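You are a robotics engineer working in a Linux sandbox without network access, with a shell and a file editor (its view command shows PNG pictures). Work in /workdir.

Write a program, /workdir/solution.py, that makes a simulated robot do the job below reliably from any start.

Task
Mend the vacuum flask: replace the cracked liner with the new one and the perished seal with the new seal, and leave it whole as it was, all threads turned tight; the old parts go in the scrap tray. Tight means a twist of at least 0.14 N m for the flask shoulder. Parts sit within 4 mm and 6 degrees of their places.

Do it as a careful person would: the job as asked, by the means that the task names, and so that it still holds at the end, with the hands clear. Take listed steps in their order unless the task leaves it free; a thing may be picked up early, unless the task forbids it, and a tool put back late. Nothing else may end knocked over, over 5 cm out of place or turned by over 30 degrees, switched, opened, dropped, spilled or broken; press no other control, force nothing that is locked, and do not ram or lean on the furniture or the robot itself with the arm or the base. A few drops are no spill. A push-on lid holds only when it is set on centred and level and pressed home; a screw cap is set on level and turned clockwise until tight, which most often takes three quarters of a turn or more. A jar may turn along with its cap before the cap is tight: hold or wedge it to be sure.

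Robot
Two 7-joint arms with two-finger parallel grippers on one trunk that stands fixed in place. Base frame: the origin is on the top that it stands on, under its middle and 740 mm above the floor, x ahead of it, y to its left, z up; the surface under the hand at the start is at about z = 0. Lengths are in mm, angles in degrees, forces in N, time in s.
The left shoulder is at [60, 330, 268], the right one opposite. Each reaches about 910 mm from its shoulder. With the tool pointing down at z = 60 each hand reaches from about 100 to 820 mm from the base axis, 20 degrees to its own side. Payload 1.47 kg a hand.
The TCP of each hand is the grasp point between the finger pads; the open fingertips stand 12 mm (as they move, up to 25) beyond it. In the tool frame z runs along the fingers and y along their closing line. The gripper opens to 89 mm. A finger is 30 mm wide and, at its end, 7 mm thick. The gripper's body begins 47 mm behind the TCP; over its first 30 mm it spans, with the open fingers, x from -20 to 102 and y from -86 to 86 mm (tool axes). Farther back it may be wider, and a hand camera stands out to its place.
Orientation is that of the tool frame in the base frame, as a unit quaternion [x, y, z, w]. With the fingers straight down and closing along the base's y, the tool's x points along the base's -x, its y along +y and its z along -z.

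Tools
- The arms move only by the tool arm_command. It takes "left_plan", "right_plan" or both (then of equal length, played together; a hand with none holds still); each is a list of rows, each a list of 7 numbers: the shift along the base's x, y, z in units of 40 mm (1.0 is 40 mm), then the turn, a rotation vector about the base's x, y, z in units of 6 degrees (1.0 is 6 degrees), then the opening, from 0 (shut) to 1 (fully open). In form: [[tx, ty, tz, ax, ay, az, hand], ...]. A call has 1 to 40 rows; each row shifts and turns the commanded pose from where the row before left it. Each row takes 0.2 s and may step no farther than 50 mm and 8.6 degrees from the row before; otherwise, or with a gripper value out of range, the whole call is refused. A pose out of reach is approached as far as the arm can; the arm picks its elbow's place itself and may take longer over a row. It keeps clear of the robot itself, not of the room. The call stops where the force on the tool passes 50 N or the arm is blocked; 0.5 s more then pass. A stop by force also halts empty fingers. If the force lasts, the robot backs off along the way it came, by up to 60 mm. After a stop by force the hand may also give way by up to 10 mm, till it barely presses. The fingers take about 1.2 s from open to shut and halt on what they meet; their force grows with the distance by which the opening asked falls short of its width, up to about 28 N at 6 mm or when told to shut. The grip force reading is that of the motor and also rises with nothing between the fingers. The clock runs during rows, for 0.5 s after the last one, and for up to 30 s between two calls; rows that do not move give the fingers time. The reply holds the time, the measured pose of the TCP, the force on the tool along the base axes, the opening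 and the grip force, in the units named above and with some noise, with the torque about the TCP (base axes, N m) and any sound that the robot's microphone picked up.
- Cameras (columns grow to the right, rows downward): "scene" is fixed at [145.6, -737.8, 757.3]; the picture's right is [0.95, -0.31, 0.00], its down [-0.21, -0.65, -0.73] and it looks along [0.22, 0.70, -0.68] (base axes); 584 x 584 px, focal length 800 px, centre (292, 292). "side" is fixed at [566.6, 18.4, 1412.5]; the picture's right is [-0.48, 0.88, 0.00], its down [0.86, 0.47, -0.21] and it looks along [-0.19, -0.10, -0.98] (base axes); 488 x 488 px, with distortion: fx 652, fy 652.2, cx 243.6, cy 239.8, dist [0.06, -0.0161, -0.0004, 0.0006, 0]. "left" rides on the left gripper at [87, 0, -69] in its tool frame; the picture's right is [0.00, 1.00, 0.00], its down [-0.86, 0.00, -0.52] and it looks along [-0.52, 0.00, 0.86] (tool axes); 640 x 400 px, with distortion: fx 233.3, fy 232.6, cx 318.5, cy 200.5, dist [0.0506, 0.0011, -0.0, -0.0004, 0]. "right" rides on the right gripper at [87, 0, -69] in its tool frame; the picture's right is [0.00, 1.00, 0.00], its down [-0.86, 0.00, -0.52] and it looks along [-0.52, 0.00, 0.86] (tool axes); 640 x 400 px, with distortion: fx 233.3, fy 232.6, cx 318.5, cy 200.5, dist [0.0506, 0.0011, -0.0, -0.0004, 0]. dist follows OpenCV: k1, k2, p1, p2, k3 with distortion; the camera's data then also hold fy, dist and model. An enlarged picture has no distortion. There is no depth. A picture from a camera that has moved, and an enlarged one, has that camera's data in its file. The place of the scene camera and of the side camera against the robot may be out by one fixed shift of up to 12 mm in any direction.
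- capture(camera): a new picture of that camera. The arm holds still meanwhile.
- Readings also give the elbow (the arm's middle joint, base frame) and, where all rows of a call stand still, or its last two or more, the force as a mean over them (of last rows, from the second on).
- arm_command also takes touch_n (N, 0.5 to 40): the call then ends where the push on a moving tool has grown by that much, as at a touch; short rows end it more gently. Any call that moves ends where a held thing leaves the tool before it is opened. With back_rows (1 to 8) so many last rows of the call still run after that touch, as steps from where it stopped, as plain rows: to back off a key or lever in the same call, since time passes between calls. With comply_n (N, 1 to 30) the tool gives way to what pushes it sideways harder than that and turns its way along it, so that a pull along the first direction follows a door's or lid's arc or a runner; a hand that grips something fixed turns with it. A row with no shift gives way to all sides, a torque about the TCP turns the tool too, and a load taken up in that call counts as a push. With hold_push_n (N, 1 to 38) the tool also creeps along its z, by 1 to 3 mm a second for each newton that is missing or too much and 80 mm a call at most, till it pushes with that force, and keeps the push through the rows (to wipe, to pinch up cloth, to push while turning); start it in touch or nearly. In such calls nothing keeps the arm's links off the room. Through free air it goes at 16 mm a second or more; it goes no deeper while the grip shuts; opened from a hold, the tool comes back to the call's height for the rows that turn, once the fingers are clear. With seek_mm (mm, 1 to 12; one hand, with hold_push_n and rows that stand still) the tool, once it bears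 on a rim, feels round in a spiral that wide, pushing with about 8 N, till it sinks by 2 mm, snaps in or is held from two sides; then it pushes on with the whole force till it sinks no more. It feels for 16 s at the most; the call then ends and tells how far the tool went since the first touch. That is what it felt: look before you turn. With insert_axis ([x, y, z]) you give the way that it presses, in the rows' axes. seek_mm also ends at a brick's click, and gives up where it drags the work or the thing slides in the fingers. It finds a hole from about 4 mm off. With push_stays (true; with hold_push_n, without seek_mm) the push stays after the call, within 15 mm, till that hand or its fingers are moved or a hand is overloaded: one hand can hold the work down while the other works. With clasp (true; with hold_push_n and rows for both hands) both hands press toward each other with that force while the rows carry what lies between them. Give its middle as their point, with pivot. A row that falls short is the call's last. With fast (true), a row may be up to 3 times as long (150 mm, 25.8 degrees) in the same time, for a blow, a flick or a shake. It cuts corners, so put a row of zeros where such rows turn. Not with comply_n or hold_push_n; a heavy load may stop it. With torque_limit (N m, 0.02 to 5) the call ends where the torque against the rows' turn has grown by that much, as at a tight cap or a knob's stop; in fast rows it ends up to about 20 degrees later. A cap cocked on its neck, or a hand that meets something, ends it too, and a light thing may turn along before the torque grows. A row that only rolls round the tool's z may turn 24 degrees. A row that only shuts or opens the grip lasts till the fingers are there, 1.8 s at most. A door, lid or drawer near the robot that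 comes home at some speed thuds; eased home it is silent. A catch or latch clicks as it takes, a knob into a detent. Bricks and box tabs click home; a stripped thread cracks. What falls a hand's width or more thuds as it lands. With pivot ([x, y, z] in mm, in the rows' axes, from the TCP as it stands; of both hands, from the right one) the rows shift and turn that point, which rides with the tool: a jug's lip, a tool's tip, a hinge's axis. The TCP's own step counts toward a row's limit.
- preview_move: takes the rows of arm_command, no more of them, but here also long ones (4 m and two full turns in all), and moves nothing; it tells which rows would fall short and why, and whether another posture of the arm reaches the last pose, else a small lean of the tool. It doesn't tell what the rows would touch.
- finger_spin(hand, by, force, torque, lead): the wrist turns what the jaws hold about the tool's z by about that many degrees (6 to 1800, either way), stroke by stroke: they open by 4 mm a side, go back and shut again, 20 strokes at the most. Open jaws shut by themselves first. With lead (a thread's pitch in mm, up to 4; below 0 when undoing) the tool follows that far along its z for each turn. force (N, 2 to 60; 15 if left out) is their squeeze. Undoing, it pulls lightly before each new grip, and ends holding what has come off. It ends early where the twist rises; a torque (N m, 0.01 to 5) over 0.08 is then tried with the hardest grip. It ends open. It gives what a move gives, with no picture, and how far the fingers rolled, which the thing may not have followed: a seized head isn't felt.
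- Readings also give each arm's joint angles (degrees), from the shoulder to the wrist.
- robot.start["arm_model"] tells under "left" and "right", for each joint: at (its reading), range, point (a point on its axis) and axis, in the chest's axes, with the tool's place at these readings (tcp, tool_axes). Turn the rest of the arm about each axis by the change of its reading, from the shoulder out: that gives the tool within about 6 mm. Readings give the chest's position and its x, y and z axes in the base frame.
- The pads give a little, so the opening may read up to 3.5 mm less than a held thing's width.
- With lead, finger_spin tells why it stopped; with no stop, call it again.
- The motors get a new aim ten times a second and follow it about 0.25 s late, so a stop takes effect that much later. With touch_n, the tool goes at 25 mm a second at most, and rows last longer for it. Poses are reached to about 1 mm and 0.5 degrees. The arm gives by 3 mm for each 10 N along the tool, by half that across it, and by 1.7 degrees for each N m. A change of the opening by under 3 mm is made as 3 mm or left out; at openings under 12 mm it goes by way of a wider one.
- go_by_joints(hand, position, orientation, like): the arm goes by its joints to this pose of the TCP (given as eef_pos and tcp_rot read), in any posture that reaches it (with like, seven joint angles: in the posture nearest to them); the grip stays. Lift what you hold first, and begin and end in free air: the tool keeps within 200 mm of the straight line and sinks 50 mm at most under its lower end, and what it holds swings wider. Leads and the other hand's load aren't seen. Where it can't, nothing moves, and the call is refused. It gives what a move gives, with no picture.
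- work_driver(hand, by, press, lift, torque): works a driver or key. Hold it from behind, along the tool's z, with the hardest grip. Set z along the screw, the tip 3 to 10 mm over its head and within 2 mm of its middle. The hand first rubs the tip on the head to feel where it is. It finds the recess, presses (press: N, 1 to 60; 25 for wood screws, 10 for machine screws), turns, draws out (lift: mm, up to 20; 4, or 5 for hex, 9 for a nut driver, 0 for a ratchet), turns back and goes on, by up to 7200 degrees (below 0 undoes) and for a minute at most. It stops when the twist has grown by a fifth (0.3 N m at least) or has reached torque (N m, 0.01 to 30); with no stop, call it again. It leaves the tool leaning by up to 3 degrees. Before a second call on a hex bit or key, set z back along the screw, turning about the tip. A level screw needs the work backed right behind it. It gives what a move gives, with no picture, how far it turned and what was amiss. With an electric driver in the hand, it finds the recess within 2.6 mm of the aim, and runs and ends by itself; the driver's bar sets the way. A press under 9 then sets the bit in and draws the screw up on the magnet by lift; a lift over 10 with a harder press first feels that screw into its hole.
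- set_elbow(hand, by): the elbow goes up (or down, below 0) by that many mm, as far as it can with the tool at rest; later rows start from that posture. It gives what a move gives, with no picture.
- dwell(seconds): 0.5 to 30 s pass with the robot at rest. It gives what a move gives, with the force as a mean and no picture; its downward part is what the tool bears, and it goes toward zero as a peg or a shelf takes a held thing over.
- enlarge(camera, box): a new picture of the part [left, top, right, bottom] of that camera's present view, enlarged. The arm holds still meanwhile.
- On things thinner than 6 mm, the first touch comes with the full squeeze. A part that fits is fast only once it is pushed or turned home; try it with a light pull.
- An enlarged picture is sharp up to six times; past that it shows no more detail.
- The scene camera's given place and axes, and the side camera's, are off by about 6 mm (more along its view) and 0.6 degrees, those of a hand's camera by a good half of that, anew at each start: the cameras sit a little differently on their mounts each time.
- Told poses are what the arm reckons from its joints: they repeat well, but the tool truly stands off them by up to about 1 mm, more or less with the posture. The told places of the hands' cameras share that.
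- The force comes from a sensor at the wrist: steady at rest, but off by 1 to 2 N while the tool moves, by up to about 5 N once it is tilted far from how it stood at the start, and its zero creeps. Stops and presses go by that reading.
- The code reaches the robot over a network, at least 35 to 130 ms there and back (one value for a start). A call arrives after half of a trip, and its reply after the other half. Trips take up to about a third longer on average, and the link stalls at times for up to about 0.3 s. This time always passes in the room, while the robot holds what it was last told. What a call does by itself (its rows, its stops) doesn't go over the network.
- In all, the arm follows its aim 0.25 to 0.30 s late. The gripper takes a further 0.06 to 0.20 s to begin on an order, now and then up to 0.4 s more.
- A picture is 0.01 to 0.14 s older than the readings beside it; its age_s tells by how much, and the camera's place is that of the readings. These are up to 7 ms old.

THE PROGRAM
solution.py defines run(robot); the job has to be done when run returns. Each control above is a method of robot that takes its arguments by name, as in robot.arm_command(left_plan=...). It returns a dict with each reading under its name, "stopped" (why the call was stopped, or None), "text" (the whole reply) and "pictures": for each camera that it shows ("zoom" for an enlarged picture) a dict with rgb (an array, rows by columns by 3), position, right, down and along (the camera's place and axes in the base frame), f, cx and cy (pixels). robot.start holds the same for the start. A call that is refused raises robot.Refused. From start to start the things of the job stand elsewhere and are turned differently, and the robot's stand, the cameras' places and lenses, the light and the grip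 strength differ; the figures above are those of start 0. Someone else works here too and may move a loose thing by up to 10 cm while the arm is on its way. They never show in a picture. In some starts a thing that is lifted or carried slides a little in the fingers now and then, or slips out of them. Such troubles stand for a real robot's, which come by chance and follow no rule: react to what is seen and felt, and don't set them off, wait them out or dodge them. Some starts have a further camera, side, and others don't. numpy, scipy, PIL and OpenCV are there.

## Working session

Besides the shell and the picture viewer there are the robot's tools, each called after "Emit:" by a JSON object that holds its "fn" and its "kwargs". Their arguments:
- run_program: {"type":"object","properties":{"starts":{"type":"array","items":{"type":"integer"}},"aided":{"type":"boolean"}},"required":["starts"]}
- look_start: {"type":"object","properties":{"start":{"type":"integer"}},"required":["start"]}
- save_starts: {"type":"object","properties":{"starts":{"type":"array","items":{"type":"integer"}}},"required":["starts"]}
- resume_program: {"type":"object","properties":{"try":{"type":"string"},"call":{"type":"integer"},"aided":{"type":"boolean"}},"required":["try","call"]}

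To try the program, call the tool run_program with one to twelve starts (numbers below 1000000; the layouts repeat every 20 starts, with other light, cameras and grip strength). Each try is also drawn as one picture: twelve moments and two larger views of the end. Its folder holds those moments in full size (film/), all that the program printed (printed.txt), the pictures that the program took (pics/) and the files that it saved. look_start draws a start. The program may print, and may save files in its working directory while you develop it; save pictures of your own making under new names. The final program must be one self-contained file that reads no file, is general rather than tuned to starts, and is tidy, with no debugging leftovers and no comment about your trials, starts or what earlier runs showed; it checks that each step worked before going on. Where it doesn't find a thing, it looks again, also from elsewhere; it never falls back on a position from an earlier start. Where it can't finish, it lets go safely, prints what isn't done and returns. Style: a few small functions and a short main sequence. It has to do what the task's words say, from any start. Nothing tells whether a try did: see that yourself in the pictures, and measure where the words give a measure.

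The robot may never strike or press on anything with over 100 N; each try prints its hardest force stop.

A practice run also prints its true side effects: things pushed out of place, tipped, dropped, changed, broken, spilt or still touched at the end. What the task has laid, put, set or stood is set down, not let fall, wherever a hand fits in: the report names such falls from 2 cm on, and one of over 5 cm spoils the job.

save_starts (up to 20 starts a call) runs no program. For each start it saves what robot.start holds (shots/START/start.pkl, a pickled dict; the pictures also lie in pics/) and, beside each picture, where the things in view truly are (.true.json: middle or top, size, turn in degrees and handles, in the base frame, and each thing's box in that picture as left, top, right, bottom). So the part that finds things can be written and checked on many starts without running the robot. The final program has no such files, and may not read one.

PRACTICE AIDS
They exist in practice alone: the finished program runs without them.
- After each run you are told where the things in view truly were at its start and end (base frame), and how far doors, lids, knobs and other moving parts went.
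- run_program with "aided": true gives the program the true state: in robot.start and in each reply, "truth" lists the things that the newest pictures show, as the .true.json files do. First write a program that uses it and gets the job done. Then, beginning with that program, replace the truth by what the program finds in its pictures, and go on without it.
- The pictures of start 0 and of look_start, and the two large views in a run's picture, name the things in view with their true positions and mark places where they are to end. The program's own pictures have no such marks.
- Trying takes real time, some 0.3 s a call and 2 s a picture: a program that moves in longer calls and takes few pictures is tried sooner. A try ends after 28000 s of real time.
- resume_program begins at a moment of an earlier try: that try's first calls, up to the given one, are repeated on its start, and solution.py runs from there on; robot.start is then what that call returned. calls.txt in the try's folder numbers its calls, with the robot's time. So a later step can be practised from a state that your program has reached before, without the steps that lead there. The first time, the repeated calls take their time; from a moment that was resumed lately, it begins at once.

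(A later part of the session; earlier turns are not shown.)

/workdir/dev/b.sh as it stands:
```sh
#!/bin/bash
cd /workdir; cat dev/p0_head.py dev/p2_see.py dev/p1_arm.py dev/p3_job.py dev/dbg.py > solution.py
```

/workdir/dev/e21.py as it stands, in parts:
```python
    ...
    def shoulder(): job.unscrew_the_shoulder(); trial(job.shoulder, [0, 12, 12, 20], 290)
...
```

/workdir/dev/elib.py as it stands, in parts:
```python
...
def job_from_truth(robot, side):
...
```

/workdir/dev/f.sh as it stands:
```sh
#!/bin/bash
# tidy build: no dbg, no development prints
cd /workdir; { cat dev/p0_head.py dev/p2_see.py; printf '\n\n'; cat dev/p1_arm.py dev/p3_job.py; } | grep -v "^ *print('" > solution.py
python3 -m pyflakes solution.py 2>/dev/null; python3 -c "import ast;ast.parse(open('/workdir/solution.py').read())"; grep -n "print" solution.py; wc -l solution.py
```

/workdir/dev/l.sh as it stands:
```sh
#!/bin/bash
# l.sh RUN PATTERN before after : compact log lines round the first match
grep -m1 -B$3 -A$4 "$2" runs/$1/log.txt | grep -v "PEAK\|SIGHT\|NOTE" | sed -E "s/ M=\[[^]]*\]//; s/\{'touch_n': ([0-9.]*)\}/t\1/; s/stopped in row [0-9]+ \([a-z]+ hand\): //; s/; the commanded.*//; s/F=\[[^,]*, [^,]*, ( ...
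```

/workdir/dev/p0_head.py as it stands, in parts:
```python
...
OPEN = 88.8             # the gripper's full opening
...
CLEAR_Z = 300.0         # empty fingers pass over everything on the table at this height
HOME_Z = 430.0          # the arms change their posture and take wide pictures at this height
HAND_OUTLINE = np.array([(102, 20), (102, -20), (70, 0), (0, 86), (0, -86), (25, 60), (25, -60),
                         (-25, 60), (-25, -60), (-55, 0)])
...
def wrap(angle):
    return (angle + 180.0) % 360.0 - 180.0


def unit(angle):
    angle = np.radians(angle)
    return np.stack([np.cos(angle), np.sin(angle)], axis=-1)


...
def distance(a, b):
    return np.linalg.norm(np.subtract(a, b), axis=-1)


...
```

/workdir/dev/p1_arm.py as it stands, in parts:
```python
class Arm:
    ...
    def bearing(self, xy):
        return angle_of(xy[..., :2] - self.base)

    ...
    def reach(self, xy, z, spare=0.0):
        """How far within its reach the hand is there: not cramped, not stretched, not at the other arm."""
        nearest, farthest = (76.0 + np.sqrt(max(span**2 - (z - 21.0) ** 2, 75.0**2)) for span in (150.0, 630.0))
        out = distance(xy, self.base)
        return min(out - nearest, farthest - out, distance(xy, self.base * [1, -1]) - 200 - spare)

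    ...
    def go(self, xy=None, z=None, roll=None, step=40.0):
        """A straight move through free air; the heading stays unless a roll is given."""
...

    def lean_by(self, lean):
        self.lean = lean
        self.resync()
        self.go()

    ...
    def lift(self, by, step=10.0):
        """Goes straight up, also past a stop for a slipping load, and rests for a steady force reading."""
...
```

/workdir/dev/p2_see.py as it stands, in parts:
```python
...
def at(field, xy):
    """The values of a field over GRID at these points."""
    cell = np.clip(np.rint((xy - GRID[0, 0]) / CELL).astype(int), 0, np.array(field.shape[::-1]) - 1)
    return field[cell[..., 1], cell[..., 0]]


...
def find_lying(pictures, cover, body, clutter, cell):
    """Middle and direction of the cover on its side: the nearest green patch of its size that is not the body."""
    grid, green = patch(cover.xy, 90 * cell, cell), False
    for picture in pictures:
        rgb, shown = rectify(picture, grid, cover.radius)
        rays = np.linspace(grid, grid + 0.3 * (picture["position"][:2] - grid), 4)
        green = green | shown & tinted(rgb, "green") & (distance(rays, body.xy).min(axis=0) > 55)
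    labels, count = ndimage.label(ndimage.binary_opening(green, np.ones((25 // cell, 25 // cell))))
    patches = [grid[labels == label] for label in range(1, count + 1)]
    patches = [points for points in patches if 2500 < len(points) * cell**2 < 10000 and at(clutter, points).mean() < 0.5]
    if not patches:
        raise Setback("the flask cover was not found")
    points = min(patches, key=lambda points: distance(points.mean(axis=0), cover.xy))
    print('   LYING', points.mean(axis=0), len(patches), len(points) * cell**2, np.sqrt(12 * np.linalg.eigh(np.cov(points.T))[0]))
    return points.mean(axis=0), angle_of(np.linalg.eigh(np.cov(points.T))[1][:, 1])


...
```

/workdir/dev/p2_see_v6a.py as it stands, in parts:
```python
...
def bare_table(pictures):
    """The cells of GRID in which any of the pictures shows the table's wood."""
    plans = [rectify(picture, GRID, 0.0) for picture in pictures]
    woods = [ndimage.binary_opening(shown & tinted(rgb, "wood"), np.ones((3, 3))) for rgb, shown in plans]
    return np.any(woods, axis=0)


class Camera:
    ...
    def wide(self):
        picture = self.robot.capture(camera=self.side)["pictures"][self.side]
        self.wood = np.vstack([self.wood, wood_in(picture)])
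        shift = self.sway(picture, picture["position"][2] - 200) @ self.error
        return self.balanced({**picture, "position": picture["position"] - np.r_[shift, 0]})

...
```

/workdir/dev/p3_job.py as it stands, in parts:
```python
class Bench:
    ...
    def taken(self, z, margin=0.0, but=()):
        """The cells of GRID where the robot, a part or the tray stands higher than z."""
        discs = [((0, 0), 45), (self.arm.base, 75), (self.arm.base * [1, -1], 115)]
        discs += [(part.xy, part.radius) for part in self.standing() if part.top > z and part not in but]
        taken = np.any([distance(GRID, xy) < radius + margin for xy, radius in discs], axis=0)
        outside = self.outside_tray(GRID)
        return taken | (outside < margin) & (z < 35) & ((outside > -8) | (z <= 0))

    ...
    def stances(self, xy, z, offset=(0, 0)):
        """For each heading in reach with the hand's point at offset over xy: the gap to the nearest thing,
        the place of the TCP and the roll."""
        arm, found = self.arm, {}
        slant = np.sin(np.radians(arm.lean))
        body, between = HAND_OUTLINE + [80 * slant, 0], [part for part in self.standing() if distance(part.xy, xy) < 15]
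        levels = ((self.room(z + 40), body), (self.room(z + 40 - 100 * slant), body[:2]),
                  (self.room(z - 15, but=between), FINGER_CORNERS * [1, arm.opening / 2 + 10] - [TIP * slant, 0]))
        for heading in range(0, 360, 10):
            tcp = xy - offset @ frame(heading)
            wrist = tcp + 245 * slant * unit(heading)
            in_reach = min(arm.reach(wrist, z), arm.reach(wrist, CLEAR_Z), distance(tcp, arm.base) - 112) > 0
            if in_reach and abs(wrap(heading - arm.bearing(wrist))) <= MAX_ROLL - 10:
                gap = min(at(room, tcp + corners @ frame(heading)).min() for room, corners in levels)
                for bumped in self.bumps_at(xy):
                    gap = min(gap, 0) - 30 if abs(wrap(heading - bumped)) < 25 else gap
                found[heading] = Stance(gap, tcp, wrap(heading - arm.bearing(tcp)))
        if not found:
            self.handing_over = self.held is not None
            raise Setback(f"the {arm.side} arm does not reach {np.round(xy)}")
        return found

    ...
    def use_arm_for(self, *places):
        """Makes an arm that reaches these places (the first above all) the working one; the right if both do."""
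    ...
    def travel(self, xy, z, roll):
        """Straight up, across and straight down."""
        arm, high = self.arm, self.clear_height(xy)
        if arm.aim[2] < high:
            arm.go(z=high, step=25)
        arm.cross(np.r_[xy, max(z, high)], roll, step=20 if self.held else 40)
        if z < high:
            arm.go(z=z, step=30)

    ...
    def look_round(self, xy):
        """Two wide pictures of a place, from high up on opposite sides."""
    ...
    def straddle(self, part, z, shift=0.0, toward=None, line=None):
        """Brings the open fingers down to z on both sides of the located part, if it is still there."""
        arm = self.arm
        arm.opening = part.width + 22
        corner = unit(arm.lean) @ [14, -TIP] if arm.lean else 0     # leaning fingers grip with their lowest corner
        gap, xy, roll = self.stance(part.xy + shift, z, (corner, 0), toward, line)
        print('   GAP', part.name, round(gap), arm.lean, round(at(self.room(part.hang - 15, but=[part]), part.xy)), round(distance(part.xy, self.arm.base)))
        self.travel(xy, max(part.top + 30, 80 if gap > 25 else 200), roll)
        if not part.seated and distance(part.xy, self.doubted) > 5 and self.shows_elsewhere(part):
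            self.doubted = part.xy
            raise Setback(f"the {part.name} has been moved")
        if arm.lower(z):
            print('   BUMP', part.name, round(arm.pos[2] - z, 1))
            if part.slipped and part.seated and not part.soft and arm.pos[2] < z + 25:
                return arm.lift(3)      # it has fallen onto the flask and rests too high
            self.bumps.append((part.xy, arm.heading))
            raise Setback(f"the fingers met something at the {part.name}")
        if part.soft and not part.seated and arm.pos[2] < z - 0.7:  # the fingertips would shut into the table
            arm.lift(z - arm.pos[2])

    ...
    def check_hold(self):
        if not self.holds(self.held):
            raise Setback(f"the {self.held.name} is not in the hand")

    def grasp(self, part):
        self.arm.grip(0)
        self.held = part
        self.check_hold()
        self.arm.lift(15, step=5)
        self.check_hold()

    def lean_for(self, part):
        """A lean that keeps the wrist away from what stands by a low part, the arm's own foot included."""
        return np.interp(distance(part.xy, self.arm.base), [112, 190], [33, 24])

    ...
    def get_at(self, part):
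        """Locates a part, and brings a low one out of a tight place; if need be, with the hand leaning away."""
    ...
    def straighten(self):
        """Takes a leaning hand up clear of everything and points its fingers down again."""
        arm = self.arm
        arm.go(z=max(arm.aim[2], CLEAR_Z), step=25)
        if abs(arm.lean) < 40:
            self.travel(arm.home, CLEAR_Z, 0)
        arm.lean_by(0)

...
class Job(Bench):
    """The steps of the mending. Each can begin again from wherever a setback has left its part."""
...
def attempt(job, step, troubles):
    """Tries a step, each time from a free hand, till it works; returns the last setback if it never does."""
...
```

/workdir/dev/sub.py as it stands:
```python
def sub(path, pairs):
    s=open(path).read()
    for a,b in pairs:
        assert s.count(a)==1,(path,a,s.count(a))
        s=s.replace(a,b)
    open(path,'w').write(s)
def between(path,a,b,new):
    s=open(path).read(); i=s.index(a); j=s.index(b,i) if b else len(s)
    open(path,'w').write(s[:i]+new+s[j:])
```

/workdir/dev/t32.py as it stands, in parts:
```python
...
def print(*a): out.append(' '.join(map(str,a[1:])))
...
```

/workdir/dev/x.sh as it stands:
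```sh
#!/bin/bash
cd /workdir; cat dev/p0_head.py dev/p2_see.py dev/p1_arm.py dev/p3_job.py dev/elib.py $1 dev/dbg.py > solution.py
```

```bash
cd /workdir; python3 - <<'E'
import sys; sys.path.insert(0,'dev')
from sub import sub
sub('dev/p0_head.py',[("HAND_OUTLINE = np", "FOLDED = 120.0          # nearer its own foot than this, a hand can't go straight up or down\nHAND_OUTLINE = np")])
sub('dev/p1_arm.py',[("    def lean_by(self, lean):", '''    def rise(self, z):
        """Goes up to z at least; from close by its own foot, it draws back first."""
        if distance(self.aim[:2], self.base) < FOLDED:
            self.go(self.aim[:2] + 40 * unit(self.heading), step=10)
        self.go(z=max(self.aim[2], z), step=25)

    def lean_by(self, lean):''')])
sub('dev/p3_job.py',[
("""            in_reach = min(arm.reach(wrist, z), arm.reach(wrist, CLEAR_Z), distance(tcp, arm.base) - 112) > 0
""","""            off_foot = distance(tcp, arm.base) - 86 - 0.7 * min(abs(wrap(heading - arm.bearing(tcp))), 60)
            in_reach = min(arm.reach(wrist, z), arm.reach(wrist, CLEAR_Z), off_foot) > 0
"""),
("""        if arm.aim[2] < high:
            arm.go(z=high, step=25)
""","""        if arm.aim[2] < high:
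            arm.rise(high)
"""),
("""        self.travel(xy, max(part.top + 30, 80 if gap > 25 else 200), roll)
""","""        run_up = 40 * unit(arm.bearing(xy) + roll) * (distance(xy, arm.base) < FOLDED)
        self.travel(xy + run_up, max(part.top + 30, 80 if gap > 25 else 200), roll + arm.bearing(xy) - arm.bearing(xy + run_up))
"""),
("""        if part.soft and not part.seated and arm.pos[2] < z - 0.7:""","""        if run_up.any():
            arm.go(xy, step=5)
        if part.soft and not part.seated and arm.pos[2] < z - 0.7:"""),
("[112, 190], [33, 24]","[90, 190], [36, 24]"),
("""        arm = self.arm
        arm.go(z=max(arm.aim[2], CLEAR_Z), step=25)
        if abs(arm.lean) < 40:""","""        arm = self.arm
        arm.rise(CLEAR_Z)
        if abs(arm.lean) < 40:"""),
("""        arm.go(z=max(arm.aim[2], CLEAR_Z), step=25)
        if arm.lean:""","""        arm.rise(CLEAR_Z)
        if arm.lean:"""),
])
E
cat > dev/e34.py <<'E'


def run(robot):
    troubles = (Setback, robot.Refused)
    job = job_from_truth(robot, 'right'); job.arm.opening = OPEN; job.arm.camera.wide()
    for p in (job.body, job.new_liner): p.xy, p.foot = job.body.xy, p.seat
    job.carton.foot = 0
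    for p in (job.cover, job.shoulder, job.new_seal): p.foot = 0
    if job.new_seal.xy is None: job.new_seal.xy = np.array([320., -469])
    if job.tray is None: job.tray = np.array([383., 150])
    job.tray_angle = 0
    global TRIES
    TRIES = 4
    def fetch():
        job.use_arm_for(job.new_seal.xy); job.get_at(job.new_seal)
    for step in [fetch]:
        print('STEP', step.__name__)
        if attempt(job, step, troubles):
            print('Not done', step.__name__); break
    attempt(job, job.free_hand, troubles)
E
dev/x.sh dev/e34.py; sed -n 205,212p runs/103_start0/calls.txt;  sed -n 228,234p runs/093_start180/calls.txt
```

```text
205 422.5 s arm_command
206 424.7 s arm_command
207 426.7 s arm_command
208 428.3 s arm_command
209 429.6 s go_by_joints
210 432.9 s arm_command
211 433.0 s enlarge
212 435.0 s arm_command
228 466.4 s arm_command
229 468.7 s arm_command
230 470.7 s arm_command
231 472.3 s arm_command
232 473.4 s go_by_joints
233 476.5 s arm_command
234 476.6 s enlarge
```

Emit:
{"fn": "resume_program", "kwargs": {"try": "103_start0", "call": 209, "aided": true}}

```text
start 0: the program ran to its end; ended at 543 s after 64 calls; force stops 1, the hardest at 50 N; side effects: none; picture: runs/104_start0/film.png
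truly, at the start (base frame, mm): flask body middle [357.0, -154.0, 68.0], turned -68.0 degrees; new liner middle [419.0, -347.0, 96.0], turned -122.0 degrees; new seal middle [169.0, -246.0, 6.0], turned 30.0 degrees; flask cover middle [348.0, -131.0, 207.0], turned -68.0 degrees; flask shoulder middle [348.0, -131.0, 166.0], turned -68.0 degrees; scrap tray top [383.0, 150.0, 4.0], turned 90.0 degrees; scrap tray middle [383.0, 150.0, 18.0], turned -90.0 degrees; flask leaflet middle [637.0, 69.0, 133.0], turned -84.0 degrees; liner carton middle [419.0, -347.0, 25.0], turned -122.0 degrees
truly, at the end (base frame, mm): flask body middle [371.0, -147.0, 68.0], turned -43.0 degrees; new liner middle [354.0, -128.0, 103.0], turned 168.0 degrees; new seal middle [341.0, -505.0, 6.0], turned 44.0 degrees; pouring ring middle [599.0, -259.0, 88.0], turned 81.0 degrees; cork stopper middle [599.0, -259.0, 84.0], turned 81.0 degrees; flask cover middle [175.0, -14.0, 36.0], turned -78.0 degrees; flask shoulder middle [600.0, -259.0, 43.0], turned 81.0 degrees; cracked liner middle [343.0, 156.0, 97.0], turned -44.0 degrees; perished seal middle [436.0, 156.0, 10.0], turned 75.0 degrees; scrap tray top [383.0, 150.0, 4.0], turned 90.0 degrees; liner carton middle [419.0, -347.0, 25.0], turned -122.0 degrees; spares carton middle [683.0, -580.0, 60.0], turned -86.0 degrees
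Setback: the right hand was held up on its way (stopped in row 10 (right hand): the force on the tool passed its limit at 50 N (the readings are from after the stop); the commanded pose is now the measured one).
Setback: the right hand was held up on its way (None).
```

Emit:
{"fn": "resume_program", "kwargs": {"try": "093_start180", "call": 232, "aided": true}}

```text
start 180: the program ran to its end; ended at 584 s after 64 calls; force stops 1, the hardest at 50 N; side effects: none; picture: runs/105_start180/film.png
truly, at the start (base frame, mm): flask body middle [357.0, -155.0, 68.0], turned -68.0 degrees; new liner middle [419.0, -347.0, 96.0], turned -122.0 degrees; new seal middle [169.0, -246.0, 6.0], turned 30.0 degrees; flask cover middle [348.0, -131.0, 207.0], turned -68.0 degrees; flask shoulder middle [348.0, -131.0, 166.0], turned -68.0 degrees; scrap tray top [383.0, 150.0, 4.0], turned 90.0 degrees
truly, at the end (base frame, mm): flask body middle [369.0, -147.0, 68.0], turned -45.0 degrees; new liner middle [352.0, -130.0, 103.0], turned 164.0 degrees; new seal middle [340.0, -498.0, 6.0], turned 74.0 degrees; pouring ring middle [596.0, -260.0, 88.0], turned 81.0 degrees; cork stopper middle [595.0, -260.0, 84.0], turned 80.0 degrees; flask cover middle [175.0, -14.0, 36.0], turned -81.0 degrees; flask shoulder middle [596.0, -260.0, 43.0], turned 81.0 degrees; cracked liner middle [345.0, 156.0, 97.0], turned -45.0 degrees; perished seal middle [436.0, 155.0, 10.0], turned 85.0 degrees; scrap tray top [383.0, 150.0, 4.0], turned 90.0 degrees; liner carton middle [419.0, -347.0, 25.0], turned -122.0 degrees; spares carton middle [683.0, -580.0, 60.0], turned -86.0 degrees
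Setback: the right hand was held up on its way (None).
Setback: the right hand was held up on its way (stopped in row 8 (right hand): the force on the tool passed its limit at 50 N (the readings are from after the stop); the commanded pose is now the measured one).
```

```bash
cd /workdir; W=210 dev/l.sh 104_start0 "GAP new seal" 0 12 | head -48; echo; W=210 dev/l.sh 105_start180 "GAP new seal" 0 12 | head -48
```

```text
GAP new seal 14 34.177746410595674 35 105
19 r 6  p=[206.8,-323.2,299.2] h=-0 F0.0 w=66.0 g=0.1 j=[25,-38,-18,137,-3,113,14]
20 r 5  p=[206.4,-323.0,199.6] h=-0 F0.3 w=66.0 g=0.1 j=[25,-36,-21,152,-6,96,13]
21 r capture straddle:new seal
THERE new seal 1.0 0.82
22 r 36 t3.0 p=[206.6,-323.0,28.2] h=-0 F0.1 w=66.0 g=0.0 j=[27,-6,-26,164,-2,56,4]
23 r 9  p=[166.9,-323.3,28.2] h=-0 F0.0 w=66.0 g=0.0 j=[25,-14,-26,172,-7,56,7]
24 r 3  p=[167.1,-322.9,29.1] h=0 F2.98 w=21.2 g=24.8 j=[25,-14,-26,171,-6,56,7]
25 r 7  p=[166.5,-323.0,39.3] h=0 F-0.1 w=21.2 g=25.5 j=[26,-18,-28,171,-8,60,9]
26 r 1  p=[166.5,-323.1,39.3] h=0 F-0.11 w=21.2 g=25.4 j=[26,-18,-28,171,-8,60,9]
27 r 6  p=[207.4,-323.0,41.4] h=0 F0.0 w=21.2 g=25.3 j=[28,-10,-28,164,-4,59,5]

GAP new seal 10 35.46156507240241 21 94
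21 r 2  p=[340.6,-199.7,299.8] h=25 F0.1 w=65.9 g=0.0 j=[29,-3,-4,108,0,109,0]
22 r 8  p=[178.2,-399.8,300.1] h=-30 F0.1 w=65.9 g=0.2 j=[3,-42,-25,137,-6,115,18]
23 r 5  p=[178.2,-399.7,200.0] h=-30 F0.1 w=65.9 g=0.0 j=[3,-39,-29,152,-10,98,16]
24 r capture straddle:new seal
THERE new seal 1.0 0.81
25 r 36 t3.0 p=[177.8,-400.0,28.8] h=-30 F0.3 w=65.9 g=0.1 j=[8,-8,-40,165,-6,57,4]
26 r 9  p=[144.1,-379.8,28.3] h=-30 F0.2 w=65.9 g=0.0 j=[5,-17,-41,172,-14,58,10]
27 r 3  p=[145.0,-380.4,29.6] h=-30 F2.71 w=21.1 g=23.5 j=[5,-17,-41,172,-14,58,10]
28 r 7  p=[143.7,-379.9,29.3] h=-30 F0.2 w=21.1 g=23.9 j=[5,-18,-41,172,-14,58,10]
29 r 1  p=[144.0,-380.0,29.3] h=-30 F0.39 w=21.1 g=23.8 j=[5,-18,-41,172,-14,58,10]
```

```bash
cd /workdir; cat dev/l.sh; grep -A26 -m1 "GAP new seal" runs/104_start0/log.txt | tail -17 | cut -c1-250; echo;  grep -A26 -m1 "GAP new seal" runs/105_start180/log.txt | tail -17 | cut -c1-250
```

```text
#!/bin/bash
# l.sh RUN PATTERN before after : compact log lines round the first match
grep -m1 -B$3 -A$4 "$2" runs/$1/log.txt | grep -v "PEAK\|SIGHT\|NOTE" | sed -E "s/ M=\[[^]]*\]//; s/\{'touch_n': ([0-9.]*)\}/t\1/; s/stopped in row [0-9]+ \([a-z]+ hand\): //; s/; the commanded.*//; s/F=\[[^,]*, [^,]*, ([^]]*)\]/F\1/; s/^ +//; s/, /,/g; s/^([0-9]+) +[0-9.]+ /\1 /" | cut -c1-${W:-135}
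  26  472.4 r 1  p=[166.5, -323.1, 39.3] h=0 F=[0.18, 0.14, -0.11] M=[0.01, 0.01, 0.01] w=21.2 g=25.4 j=[26, -18, -28, 171, -8, 60, 9]
   PEAK parking_spot [ 560. -100.] 117.93
  27  474.2 r 6  p=[207.4, -323.0, 41.4] h=0 F=[0.1, 0.3, 0.0] M=[0.0, 0.0, 0.02] w=21.2 g=25.3 j=[28, -10, -28, 164, -4, 59, 5]
  28  477.2 r 12  p=[207.0, -323.2, 299.5] h=0 F=[0.2, 0.3, 0.1] M=[0.01, -0.02, 0.01] w=21.2 g=25.7 j=[25, -38, -18, 137, -3, 113, 14]
  29  482.2 r 22  p=[560.0, -101.0, 298.7] h=80 F=[-0.1, 0.4, -0.2] M=[-0.05, 0.02, -0.05] w=21.2 g=25.3 j=[41, 39, -9, 53, -20, 111, -51]
  30  484.8 r 10  p=[561.1, -100.2, 69.4] h=80 F=[-0.1, 0.4, 0.5] M=[0.02, -0.01, -0.03] w=21.2 g=25.5 j=[39, 46, -6, 79, -20, 81, -38] STOP stopped in row 10 (right hand): the force on the tool passed its limit at 50 N (the readings are from after t
      NOTE ['stops so far: 1, the hardest at 50 N']
Setback: the right hand was held up on its way (stopped in row 10 (right hand): the force on the tool passed its limit at 50 N (the readings are from after the stop); the commanded pose is now the measured one).
  31  485.6 r 1  p=[560.8, -100.1, 70.1] h=80 F=[-0.09, 0.37, -0.19] M=[-0.04, 0.02, -0.04] w=21.2 g=26.0 j=[39, 46, -6, 79, -20, 81, -38]
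      NOTE ['stops so far: 1, the hardest at 50 N']
   PEAK parking_spot [ 580. -420.] 108.12
  32  488.7 r 12  p=[560.1, -100.3, 300.3] h=79 F=[0.2, 0.5, -0.3] M=[-0.06, 0.04, -0.06] w=21.2 g=25.5 j=[40, 39, -7, 52, -22, 112, -50]
      NOTE ['stops so far: 1, the hardest at 50 N']
  33  492.1 r 18  p=[568.0, -260.0, 299.3] h=15 F=[-0.1, 0.7, 0.1] M=[-0.04, -0.04, 0.05] w=21.2 g=25.9 j=[8, 54, 8, 25, -10, 136, -5]
      NOTE ['right hand out of reach, approached as far as the arm can: row 9 (row 9: the arm is stretched; short by 10.0 mm and 4.0 degrees)', 'stops so far: 1, the hardest at 50 N']
  34  493.5 r 4  p=[568.2, -260.5, 299.0] h=15 F=[-0.01, 0.23, -0.06] M=[0.0, -0.02, 0.02] w=21.2 g=25.3 j=[8, 54, 8, 25, -10, 136, -5]
      NOTE ['stops so far: 1, the hardest at 50 N']

      NOTE ["right hand out of reach, approached as far as the arm can: row 1 (row 1: the arm would meet the robot's body; short by 3.0 mm and 0.0 degrees)"]
  29  520.5 r 1  p=[144.0, -380.0, 29.3] h=-30 F=[0.13, 0.4, 0.39] M=[-0.01, 0.01, 0.07] w=21.1 g=23.8 j=[5, -18, -41, 172, -14, 58, 10]
   PEAK parking_spot [ 560. -100.] 117.8
  30  522.5 r 6  p=[178.8, -400.2, 36.2] h=-30 F=[0.2, 0.4, 0.1] M=[-0.04, -0.03, 0.07] w=21.1 g=24.2 j=[9, -10, -41, 165, -8, 59, 6]
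  31  523.9 r 4  p=[178.6, -400.1, 36.2] h=-30 F=[0.14, 0.45, 0.07] M=[-0.06, -0.04, 0.08] w=21.1 g=24.0 j=[9, -10, -41, 165, -8, 59, 6]
Setback: the right hand was held up on its way (None).
  32  524.7 r 1  p=[178.6, -400.1, 36.2] h=-30 F=[0.15, 0.44, 0.08] M=[-0.06, -0.03, 0.08] w=21.1 g=23.3 j=[9, -10, -41, 165, -8, 59, 6]
   PEAK parking_spot [ 580. -420.] 107.99
  33  528.1 r 13  p=[178.3, -400.0, 300.3] h=-30 F=[0.1, 0.3, 0.2] M=[-0.02, -0.05, 0.06] w=20.3 g=24.0 j=[4, -42, -25, 137, -6, 116, 19]
  34  533.1 r 22  p=[579.9, -418.3, 299.9] h=-60 F=[0.2, 0.2, 0.0] M=[0.0, -0.02, 0.07] w=20.8 g=23.9 j=[-5, 39, -30, 55, 38, 120, 36]
  35  535.3 r 10  p=[581.3, -418.9, 120.6] h=-60 F=[0.6, 1.4, 0.7] M=[-0.14, 0.01, 0.12] w=20.8 g=24.1 j=[1, 43, -30, 79, 38, 95, 25] STOP stopped in row 8 (right hand): the force on the tool passed its limit at 50 N (the readings are from after the
      NOTE ['stops so far: 1, the hardest at 50 N']
Setback: the right hand was held up on its way (stopped in row 8 (right hand): the force on the tool passed its limit at 50 N (the readings are from after the stop); the commanded pose is now the measured one).
  36  536.1 r 1  p=[581.4, -419.4, 120.8] h=-60 F=[0.05, 0.49, 1.25] M=[-0.16, -0.09, 0.04] w=20.3 g=24.1 j=[1, 43, -30, 79, 38, 95, 25]
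      NOTE ['stops so far: 1, the hardest at 50 N']
   PEAK parking_spot [ 345. -505.] 107.41
  37  538.9 r 10  p=[580.9, -419.1, 300.0] h=-60 F=[0.1, 0.6, 0.3] M=[-0.07, -0.04, 0.08] w=20.3 g=23.2 j=[-6, 39, -28, 55, 37, 119, 37]
```

```bash
cd /workdir; python3 - <<'E'
import sys; sys.path.insert(0,'dev')
from sub import sub
sub('dev/p1_arm.py',[('''    def rise(self, z):
        """Goes up to z at least; from close by its own foot, it draws back first."""
        if distance(self.aim[:2], self.base) < FOLDED:
            self.go(self.aim[:2] + 40 * unit(self.heading), step=10)
        self.go(z=max(self.aim[2], z), step=25)
''','''    def draw_back(self):
        """Takes a hand that is close by the arm's own foot out to where it can rise."""
        if distance(self.aim[:2], self.base) < FOLDED:
            self.go(self.aim[:2] + 40 * unit(self.heading), self.aim[2] + 4, step=10)
''')])
sub('dev/p3_job.py',[
("            arm.rise(high)\n","            arm.go(z=high, step=25)\n"),
("""        arm.rise(CLEAR_Z)
        if abs(arm.lean) < 40:""","""        arm.go(z=max(arm.aim[2], CLEAR_Z), step=25)
        if abs(arm.lean) < 40:"""),
("""        arm.rise(CLEAR_Z)
        if arm.lean:""","""        arm.draw_back()
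        arm.go(z=max(arm.aim[2], CLEAR_Z), step=25)
        if arm.lean:"""),
("""        self.check_hold()
        self.arm.lift(15, step=5)""","""        self.check_hold()
        self.arm.draw_back()
        self.arm.lift(15, step=5)"""),
("""        run_up = 40 * unit(arm.bearing(xy) + roll) * (distance(xy, arm.base) < FOLDED)
        self.travel(xy + run_up, max(part.top + 30, 80 if gap > 25 else 200), roll + arm.bearing(xy) - arm.bearing(xy + run_up))
""","""        heading, close = arm.bearing(xy) + roll, distance(xy, arm.base) < FOLDED
        above = xy + 40 * close * unit(heading)
        self.travel(above, max(part.top + 30, 80 if gap > 25 else 200), heading - arm.bearing(above))
"""),
("        if run_up.any():\n","        if close:\n"),
])
E
cat > dev/e35.py <<'E'


def run(robot):
    troubles = (Setback, robot.Refused)
    job = Job(robot); arm = job.arm; arm.opening = OPEN
    job = job_from_truth(robot, 'right'); job.arm.opening = OPEN; job.arm.camera.wide()
    for p in (job.body, job.new_liner): p.xy, p.foot = job.body.xy, p.seat
    job.carton.foot = 0
    for p in (job.cover, job.shoulder, job.new_seal): p.foot = 0
    if job.new_seal.xy is None: job.new_seal.xy = np.array([320., -469])
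    if job.tray is None: job.tray = np.array([383., 150])
    job.tray_angle = 0
    if job.carton.xy is None: job.carton.xy = np.array([419., -347])
    if job.shoulder.xy is None: job.shoulder.xy = np.array([598., -260])
    job.old_liner.xy = job.old_seal.xy = job.tray; job.old_liner.foot = job.old_seal.foot = 4
    pictures = job.look_round(np.array([350., -230])) + job.look_round(np.array([330., 70]))
    job.clutter = ndimage.binary_opening(~bare_table(pictures) & ~job.taken(0, 20), np.ones((9, 9)))
    job.clutter[[0, -1]] = job.clutter[:, [0, -1]] = True
    global TRIES
    TRIES = 4
    for step in [job.fit_the_seal]:
        print('STEP', step.__name__)
        if attempt(job, step, troubles):
            print('Not done', step.__name__); break
    attempt(job, job.free_hand, troubles)
E
dev/x.sh dev/e35.py
```

```text
(no output)
```

Emit:
{"fn": "resume_program", "kwargs": {"try": "103_start0", "call": 209, "aided": true}}

```text
start 0: the program ran to its end; ended at 656 s after 128 calls; force stops 0; side effects: none; picture: runs/106_start0/film.png
truly, at the start (base frame, mm): flask body middle [357.0, -154.0, 68.0], turned -68.0 degrees; new liner middle [419.0, -347.0, 96.0], turned -122.0 degrees; new seal middle [169.0, -246.0, 6.0], turned 30.0 degrees; flask cover middle [348.0, -131.0, 207.0], turned -68.0 degrees; flask shoulder middle [348.0, -131.0, 166.0], turned -68.0 degrees; scrap tray top [383.0, 150.0, 4.0], turned 90.0 degrees; scrap tray middle [383.0, 150.0, 18.0], turned -90.0 degrees; flask leaflet middle [637.0, 69.0, 133.0], turned -84.0 degrees; liner carton middle [419.0, -347.0, 25.0], turned -122.0 degrees
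truly, at the end (base frame, mm): flask body middle [371.0, -147.0, 68.0], turned -43.0 degrees; new liner middle [353.0, -129.0, 103.0], turned 167.0 degrees; new seal middle [353.0, -129.0, 192.0], turned -164.0 degrees; pouring ring middle [599.0, -259.0, 88.0], turned 81.0 degrees; cork stopper middle [599.0, -259.0, 84.0], turned 81.0 degrees; flask cover middle [175.0, -14.0, 36.0], turned -78.0 degrees; flask shoulder middle [600.0, -259.0, 43.0], turned 81.0 degrees; cracked liner middle [343.0, 156.0, 97.0], turned -44.0 degrees; perished seal middle [436.0, 156.0, 10.0], turned 75.0 degrees; scrap tray top [383.0, 150.0, 4.0], turned 90.0 degrees; liner carton middle [419.0, -347.0, 25.0], turned -122.0 degrees; flask leaflet middle [637.0, 69.0, 133.0], turned -84.0 degrees; scrap tray middle [383.0, 150.0, 18.0], turned -90.0 degrees
```

Emit:
{"fn": "resume_program", "kwargs": {"try": "093_start180", "call": 232, "aided": true}}

```text
start 180: the program ran to its end; ended at 698 s after 124 calls; force stops 0; side effects: none; picture: runs/107_start180/film.png
truly, at the start (base frame, mm): flask body middle [357.0, -155.0, 68.0], turned -68.0 degrees; new liner middle [419.0, -347.0, 96.0], turned -122.0 degrees; new seal middle [169.0, -246.0, 6.0], turned 30.0 degrees; flask cover middle [348.0, -131.0, 207.0], turned -68.0 degrees; flask shoulder middle [348.0, -131.0, 166.0], turned -68.0 degrees; scrap tray top [383.0, 150.0, 4.0], turned 90.0 degrees
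truly, at the end (base frame, mm): flask body middle [369.0, -147.0, 68.0], turned -45.0 degrees; new liner middle [352.0, -130.0, 103.0], turned 164.0 degrees; new seal middle [352.0, -130.0, 192.0], turned -105.0 degrees; pouring ring middle [596.0, -260.0, 88.0], turned 81.0 degrees; cork stopper middle [595.0, -260.0, 84.0], turned 80.0 degrees; flask cover middle [175.0, -14.0, 36.0], turned -81.0 degrees; flask shoulder middle [596.0, -260.0, 43.0], turned 81.0 degrees; cracked liner middle [345.0, 156.0, 97.0], turned -45.0 degrees; perished seal middle [436.0, 155.0, 10.0], turned 85.0 degrees; scrap tray top [383.0, 150.0, 4.0], turned 90.0 degrees; liner carton middle [419.0, -347.0, 25.0], turned -122.0 degrees; flask leaflet middle [637.0, 68.0, 133.0], turned -84.0 degrees; scrap tray middle [383.0, 150.0, 18.0], turned -90.0 degrees
```

```bash
cd /workdir; dev/f.sh; awk 'length>120{print FILENAME": "FNR": "length}' solution.py; cp solution.py dev/final_v6.py
```

```text
1216:            print(f"Setback: {trouble}.")
1228:            print(f"Not done: {left}. Reason: {setback}.")
1230 solution.py
solution.py: 234: 121
```

```bash
cd /workdir; python3 - <<'E'
import sys; sys.path.insert(0,'dev')
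from sub import sub
sub('dev/p2_see.py',[("    patches = [points for points in patches if 2500 < len(points) * cell**2 < 10000 and at(clutter, points).mean() < 0.5]\n",
"    patches = [points for points in patches\n               if 2500 < len(points) * cell**2 < 10000 and at(clutter, points).mean() < 0.5]\n")])
E
dev/f.sh; awk 'length>120{print FILENAME": "FNR": "length}' solution.py; cp solution.py dev/final_v6.py; dev/b.sh
```

```text
1217:            print(f"Setback: {trouble}.")
1229:            print(f"Not done: {left}. Reason: {setback}.")
1231 solution.py
```

Emit:
{"fn": "run_program", "kwargs": {"starts": [186,187,188,189,190,191,192,193,194,195,196,200]}}

```text
start 186: the program ran to its end; ended at 715 s after 384 calls; force stops 0; side effects: none; picture: runs/108_start186/film.png
truly, at the start (base frame, mm): flask body middle [232.0, 93.0, 68.0], turned -106.0 degrees; new liner middle [332.0, -186.0, 96.0], turned -92.0 degrees; new seal middle [325.0, -58.0, 6.0], turned 18.0 degrees; flask cover middle [239.0, 117.0, 207.0], turned -106.0 degrees; flask shoulder middle [239.0, 117.0, 166.0], turned -106.0 degrees; scrap tray top [333.0, 350.0, 4.0], turned 90.0 degrees; scrap tray middle [333.0, 350.0, 18.0], turned -90.0 degrees; flask leaflet middle [598.0, 313.0, 133.0], turned -98.0 degrees
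truly, at the end (base frame, mm): flask body middle [238.0, 103.0, 68.0], turned -100.0 degrees; new liner middle [242.0, 129.0, 103.0], turned -114.0 degrees; new seal middle [243.0, 128.0, 192.0], turned 98.0 degrees; pouring ring middle [242.0, 128.0, 211.0], turned 48.0 degrees; cork stopper middle [243.0, 129.0, 207.0], turned 60.0 degrees; flask cover middle [243.0, 128.0, 207.0], turned 91.0 degrees; flask shoulder middle [242.0, 128.0, 166.0], turned 48.0 degrees; cracked liner middle [296.0, 354.0, 97.0], turned -87.0 degrees; perished seal middle [386.0, 355.0, 10.0], turned -108.0 degrees; scrap tray top [333.0, 350.0, 4.0], turned 90.0 degrees; liner carton middle [332.0, -186.0, 25.0], turned -92.0 degrees

start 187: the program ran to its end; ended at 765 s after 403 calls; force stops 0; side effects: none; picture: runs/108_start187/film.png
truly, at the start (base frame, mm): flask body middle [258.0, -64.0, 68.0], turned -69.0 degrees; new liner middle [497.0, -381.0, 96.0], turned -103.0 degrees; new seal middle [424.0, -229.0, 6.0], turned 75.0 degrees; flask cover middle [249.0, -40.0, 207.0], turned -69.0 degrees; flask shoulder middle [249.0, -40.0, 166.0], turned -69.0 degrees; scrap tray top [383.0, 150.0, 4.0], turned 90.0 degrees; scrap tray middle [383.0, 150.0, 18.0], turned -90.0 degrees; flask leaflet middle [634.0, -16.0, 133.0], turned -83.0 degrees
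truly, at the end (base frame, mm): flask body middle [263.0, -56.0, 68.0], turned -58.0 degrees; new liner middle [248.0, -36.0, 103.0], turned 113.0 degrees; new seal middle [248.0, -35.0, 192.0], turned 83.0 degrees; flask cover middle [248.0, -35.0, 207.0], turned 145.0 degrees; flask shoulder middle [249.0, -35.0, 166.0], turned 78.0 degrees; cracked liner middle [345.0, 155.0, 97.0], turned -44.0 degrees; perished seal middle [430.0, 159.0, 10.0], turned 44.0 degrees; scrap tray top [383.0, 150.0, 4.0], turned 90.0 degrees

start 188: the program ran to its end; ended at 1005 s after 526 calls; force stops 0; side effects: none; picture: runs/108_start188/film.png
truly, at the start (base frame, mm): flask body middle [356.0, 4.0, 68.0], turned -145.0 degrees; new liner middle [368.0, -280.0, 96.0], turned -68.0 degrees; new seal middle [426.0, -170.0, 6.0], turned -54.0 degrees; flask cover middle [377.0, 18.0, 207.0], turned -145.0 degrees; flask shoulder middle [377.0, 18.0, 166.0], turned -145.0 degrees; scrap tray top [383.0, 250.0, 4.0], turned 90.0 degrees; liner carton middle [368.0, -280.0, 25.0], turned -68.0 degrees; flask leaflet middle [642.0, 92.0, 133.0], turned -89.0 degrees
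truly, at the end (base frame, mm): flask body middle [363.0, 7.0, 68.0], turned -130.0 degrees; new liner middle [379.0, 26.0, 103.0], turned -135.0 degrees; new seal middle [378.0, 26.0, 192.0], turned -64.0 degrees; flask cover middle [380.0, 27.0, 207.0], turned -45.0 degrees; flask shoulder middle [379.0, 26.0, 166.0], turned -151.0 degrees; cracked liner middle [347.0, 256.0, 97.0], turned -122.0 degrees; perished seal middle [434.0, 254.0, 10.0], turned 149.0 degrees; scrap tray top [383.0, 250.0, 4.0], turned 90.0 degrees; liner carton middle [368.0, -280.0, 25.0], turned -68.0 degrees
Setback: the new seal does not sit level.

start 189: the program ran to its end; ended at 943 s after 476 calls; force stops 0; side effects: none; picture: runs/108_start189/film.png
truly, at the start (base frame, mm): flask body middle [431.0, 71.0, 68.0], turned -90.0 degrees; new liner middle [518.0, -179.0, 96.0], turned -114.0 degrees; new seal middle [406.0, -49.0, 6.0], turned 46.0 degrees; flask cover middle [431.0, 96.0, 207.0], turned -90.0 degrees; flask shoulder middle [431.0, 96.0, 166.0], turned -90.0 degrees; scrap tray top [383.0, 350.0, 4.0], turned 90.0 degrees; scrap tray middle [383.0, 350.0, 18.0], turned -90.0 degrees; liner carton middle [518.0, -179.0, 25.0], turned -114.0 degrees; flask leaflet middle [632.0, 182.0, 133.0], turned -90.0 degrees
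truly, at the end (base frame, mm): flask body middle [427.0, 60.0, 68.0], turned -89.0 degrees; new liner middle [426.0, 85.0, 103.0], turned 158.0 degrees; new seal middle [426.0, 86.0, 192.0], turned 8.0 degrees; pouring ring middle [427.0, 86.0, 211.0], turned 4.0 degrees; cork stopper middle [426.0, 86.0, 207.0], turned 13.0 degrees; flask cover middle [426.0, 85.0, 207.0], turned -43.0 degrees; flask shoulder middle [426.0, 86.0, 166.0], turned 5.0 degrees; cracked liner middle [346.0, 355.0, 97.0], turned -81.0 degrees; perished seal middle [435.0, 356.0, 10.0], turned -80.0 degrees; scrap tray top [383.0, 350.0, 4.0], turned 90.0 degrees; flask leaflet middle [632.0, 182.0, 133.0], turned -90.0 degrees; liner carton middle [518.0, -179.0, 25.0], turned -114.0 degrees
Setback: the right hand was held up on its way (stopped in row 10 (right hand): the held thing left the tool; the commanded pose is now the measured one).
Setback: the flask cover had fallen over.

start 190: the program ran to its end; ended at 798 s after 399 calls; force stops 0; side effects: none; picture: runs/108_start190/film.png
truly, at the start (base frame, mm): flask body middle [315.0, 77.0, 68.0], turned -48.0 degrees; new liner middle [474.0, -163.0, 96.0], turned -120.0 degrees; new seal middle [476.0, 110.0, 6.0], turned -42.0 degrees; flask cover middle [298.0, 96.0, 207.0], turned -48.0 degrees; flask shoulder middle [298.0, 96.0, 166.0], turned -48.0 degrees; scrap tray top [383.0, 350.0, 4.0], turned 90.0 degrees; scrap tray middle [383.0, 350.0, 18.0], turned -90.0 degrees; liner carton middle [474.0, -163.0, 25.0], turned -120.0 degrees
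truly, at the end (base frame, mm): flask body middle [317.0, 86.0, 68.0], turned -43.0 degrees; new liner middle [299.0, 103.0, 103.0], turned 4.0 degrees; new seal middle [298.0, 103.0, 192.0], turned -56.0 degrees; flask cover middle [298.0, 103.0, 207.0], turned 52.0 degrees; flask shoulder middle [298.0, 103.0, 166.0], turned -20.0 degrees; cracked liner middle [346.0, 351.0, 97.0], turned -29.0 degrees; perished seal middle [436.0, 355.0, 10.0], turned -36.0 degrees; scrap tray top [383.0, 350.0, 4.0], turned 90.0 degrees

start 191: the program ran to its end; ended at 806 s after 398 calls; force stops 0; side effects: none; picture: runs/108_start191/film.png
truly, at the start (base frame, mm): flask body middle [386.0, -223.0, 68.0], turned -94.0 degrees; new liner middle [519.0, -374.0, 96.0], turned -52.0 degrees; new seal middle [393.0, -413.0, 6.0], turned -67.0 degrees; flask cover middle [387.0, -198.0, 207.0], turned -94.0 degrees; flask shoulder middle [387.0, -198.0, 166.0], turned -94.0 degrees; scrap tray top [383.0, 150.0, 4.0], turned 90.0 degrees; flask leaflet middle [666.0, 133.0, 133.0], turned -92.0 degrees; scrap tray middle [383.0, 150.0, 18.0], turned -90.0 degrees
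truly, at the end (base frame, mm): flask body middle [390.0, -224.0, 68.0], turned -98.0 degrees; new liner middle [393.0, -199.0, 103.0], turned 132.0 degrees; new seal middle [393.0, -199.0, 192.0], turned -6.0 degrees; flask cover middle [393.0, -199.0, 207.0], turned 98.0 degrees; flask shoulder middle [393.0, -199.0, 166.0], turned 47.0 degrees; cracked liner middle [345.0, 158.0, 97.0], turned -88.0 degrees; perished seal middle [435.0, 156.0, 10.0], turned -65.0 degrees; scrap tray top [383.0, 150.0, 4.0], turned 90.0 degrees; liner carton middle [519.0, -374.0, 25.0], turned -52.0 degrees

start 192: the program ran to its end; ended at 766 s after 394 calls; force stops 0; side effects: none; picture: runs/108_start192/film.png
truly, at the start (base frame, mm): flask body middle [349.0, -80.0, 68.0], turned -110.0 degrees; new liner middle [530.0, -273.0, 96.0], turned -89.0 degrees; new seal middle [374.0, -228.0, 6.0], turned 31.0 degrees; flask cover middle [357.0, -56.0, 207.0], turned -110.0 degrees; flask shoulder middle [357.0, -56.0, 166.0], turned -110.0 degrees; scrap tray top [383.0, 250.0, 4.0], turned 90.0 degrees; scrap tray middle [383.0, 250.0, 18.0], turned -90.0 degrees; flask leaflet middle [642.0, 239.0, 133.0], turned -84.0 degrees
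truly, at the end (base frame, mm): flask body middle [363.0, -75.0, 68.0], turned -99.0 degrees; new liner middle [367.0, -50.0, 103.0], turned -165.0 degrees; new seal middle [366.0, -50.0, 192.0], turned 10.0 degrees; pouring ring middle [367.0, -50.0, 211.0], turned -36.0 degrees; cork stopper middle [367.0, -50.0, 207.0], turned -27.0 degrees; flask cover middle [367.0, -49.0, 207.0], turned -9.0 degrees; flask shoulder middle [366.0, -50.0, 166.0], turned -36.0 degrees; cracked liner middle [345.0, 254.0, 97.0], turned -92.0 degrees; perished seal middle [435.0, 250.0, 10.0], turned -174.0 degrees; scrap tray top [383.0, 250.0, 4.0], turned 90.0 degrees

start 193: the program ran to its end; ended at 843 s after 423 calls; force stops 0; side effects: none; picture: runs/108_start193/film.png
truly, at the start (base frame, mm): flask body middle [260.0, -56.0, 68.0], turned -109.0 degrees; new liner middle [516.0, -141.0, 96.0], turned -79.0 degrees; new seal middle [334.0, 80.0, 6.0], turned -58.0 degrees; flask cover middle [268.0, -32.0, 207.0], turned -109.0 degrees; flask shoulder middle [268.0, -32.0, 166.0], turned -109.0 degrees; scrap tray top [383.0, 300.0, 4.0], turned 90.0 degrees; liner carton middle [516.0, -141.0, 25.0], turned -79.0 degrees
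truly, at the end (base frame, mm): flask body middle [264.0, -51.0, 68.0], turned -100.0 degrees; new liner middle [269.0, -28.0, 103.0], turned 48.0 degrees; new seal middle [269.0, -27.0, 192.0], turned 31.0 degrees; pouring ring middle [268.0, -26.0, 211.0], turned 16.0 degrees; cork stopper middle [268.0, -27.0, 207.0], turned 30.0 degrees; flask cover middle [270.0, -26.0, 207.0], turned 61.0 degrees; flask shoulder middle [269.0, -26.0, 166.0], turned 16.0 degrees; cracked liner middle [345.0, 305.0, 97.0], turned -89.0 degrees; perished seal middle [435.0, 305.0, 10.0], turned -89.0 degrees; scrap tray top [383.0, 300.0, 4.0], turned 90.0 degrees

start 194: the program ran to its end; ended at 812 s after 413 calls; force stops 0; side effects: none; picture: runs/108_start194/film.png
truly, at the start (base frame, mm): flask body middle [395.0, -136.0, 68.0], turned -39.0 degrees; new liner middle [391.0, -330.0, 96.0], turned -80.0 degrees; new seal middle [233.0, -150.0, 6.0], turned -101.0 degrees; flask cover middle [375.0, -120.0, 207.0], turned -39.0 degrees; flask shoulder middle [375.0, -120.0, 166.0], turned -39.0 degrees; scrap tray top [333.0, 200.0, 4.0], turned 90.0 degrees; flask leaflet middle [560.0, 206.0, 133.0], turned -90.0 degrees; liner carton middle [391.0, -330.0, 25.0], turned -80.0 degrees; scrap tray middle [333.0, 200.0, 18.0], turned -90.0 degrees
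truly, at the end (base frame, mm): flask body middle [404.0, -135.0, 68.0], turned -35.0 degrees; new liner middle [382.0, -121.0, 103.0], turned -160.0 degrees; new seal middle [382.0, -121.0, 192.0], turned 90.0 degrees; flask cover middle [383.0, -120.0, 207.0], turned 148.0 degrees; flask shoulder middle [383.0, -121.0, 166.0], turned 95.0 degrees; cracked liner middle [296.0, 205.0, 97.0], turned -24.0 degrees; perished seal middle [381.0, 209.0, 10.0], turned 98.0 degrees; scrap tray top [333.0, 200.0, 4.0], turned 90.0 degrees; liner carton middle [391.0, -330.0, 25.0], turned -80.0 degrees

start 195: the program ran to its end; ended at 838 s after 442 calls; force stops 0; side effects: none; picture: runs/108_start195/film.png
truly, at the start (base frame, mm): flask body middle [273.0, -32.0, 68.0], turned -65.0 degrees; new liner middle [420.0, -300.0, 96.0], turned -127.0 degrees; new seal middle [315.0, -181.0, 6.0], turned -11.0 degrees; flask cover middle [262.0, -9.0, 207.0], turned -65.0 degrees; flask shoulder middle [262.0, -9.0, 166.0], turned -65.0 degrees; scrap tray top [383.0, 250.0, 4.0], turned 90.0 degrees; liner carton middle [420.0, -300.0, 25.0], turned -127.0 degrees
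truly, at the end (base frame, mm): flask body middle [279.0, -23.0, 68.0], turned -56.0 degrees; new liner middle [266.0, -2.0, 103.0], turned 21.0 degrees; new seal middle [266.0, -2.0, 192.0], turned -25.0 degrees; pouring ring middle [265.0, -2.0, 211.0], turned 68.0 degrees; cork stopper middle [266.0, -2.0, 207.0], turned 82.0 degrees; flask cover middle [265.0, -1.0, 207.0], turned 152.0 degrees; flask shoulder middle [265.0, -2.0, 166.0], turned 68.0 degrees; cracked liner middle [345.0, 260.0, 97.0], turned -45.0 degrees; perished seal middle [434.0, 255.0, 10.0], turned -45.0 degrees; scrap tray top [383.0, 250.0, 4.0], turned 90.0 degrees

start 196: the program ran to its end; ended at 819 s after 417 calls; force stops 0; side effects: none; picture: runs/108_start196/film.png
truly, at the start (base frame, mm): flask body middle [303.0, -57.0, 68.0], turned -105.0 degrees; new liner middle [546.0, -155.0, 96.0], turned -89.0 degrees; new seal middle [408.0, -263.0, 6.0], turned -164.0 degrees; flask cover middle [309.0, -33.0, 207.0], turned -105.0 degrees; flask shoulder middle [309.0, -33.0, 166.0], turned -105.0 degrees; scrap tray top [383.0, 250.0, 4.0], turned 90.0 degrees; scrap tray middle [383.0, 250.0, 18.0], turned -90.0 degrees; flask leaflet middle [662.0, 171.0, 133.0], turned -90.0 degrees
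truly, at the end (base frame, mm): flask body middle [310.0, -53.0, 68.0], turned -94.0 degrees; new liner middle [313.0, -27.0, 103.0], turned -166.0 degrees; new seal middle [312.0, -27.0, 192.0], turned -73.0 degrees; pouring ring middle [312.0, -27.0, 211.0], turned -54.0 degrees; cork stopper middle [312.0, -28.0, 207.0], turned -45.0 degrees; flask cover middle [312.0, -28.0, 207.0], turned -144.0 degrees; flask shoulder middle [312.0, -28.0, 166.0], turned -54.0 degrees; cracked liner middle [346.0, 255.0, 97.0], turned -85.0 degrees; perished seal middle [430.0, 256.0, 10.0], turned -83.0 degrees; scrap tray top [383.0, 250.0, 4.0], turned 90.0 degrees

start 200: the program ran to its end; ended at 884 s after 446 calls; force stops 0; side effects: none; picture: runs/108_start200/film.png
truly, at the start (base frame, mm): flask body middle [357.0, -154.0, 68.0], turned -68.0 degrees; new liner middle [419.0, -347.0, 96.0], turned -122.0 degrees; new seal middle [169.0, -246.0, 6.0], turned 30.0 degrees; flask cover middle [348.0, -131.0, 207.0], turned -68.0 degrees; flask shoulder middle [348.0, -131.0, 166.0], turned -68.0 degrees; scrap tray top [383.0, 150.0, 4.0], turned 90.0 degrees; flask leaflet middle [637.0, 69.0, 133.0], turned -84.0 degrees; scrap tray middle [383.0, 150.0, 18.0], turned -90.0 degrees
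truly, at the end (base frame, mm): flask body middle [373.0, -148.0, 68.0], turned -51.0 degrees; new liner middle [359.0, -129.0, 103.0], turned 168.0 degrees; new seal middle [358.0, -129.0, 192.0], turned -105.0 degrees; flask cover middle [358.0, -129.0, 207.0], turned 123.0 degrees; flask shoulder middle [357.0, -129.0, 166.0], turned -76.0 degrees; cracked liner middle [345.0, 151.0, 97.0], turned -52.0 degrees; scrap tray top [383.0, 150.0, 4.0], turned 90.0 degrees; liner carton middle [419.0, -347.0, 25.0], turned -122.0 degrees
Setback: the new seal is not in the hand.
```

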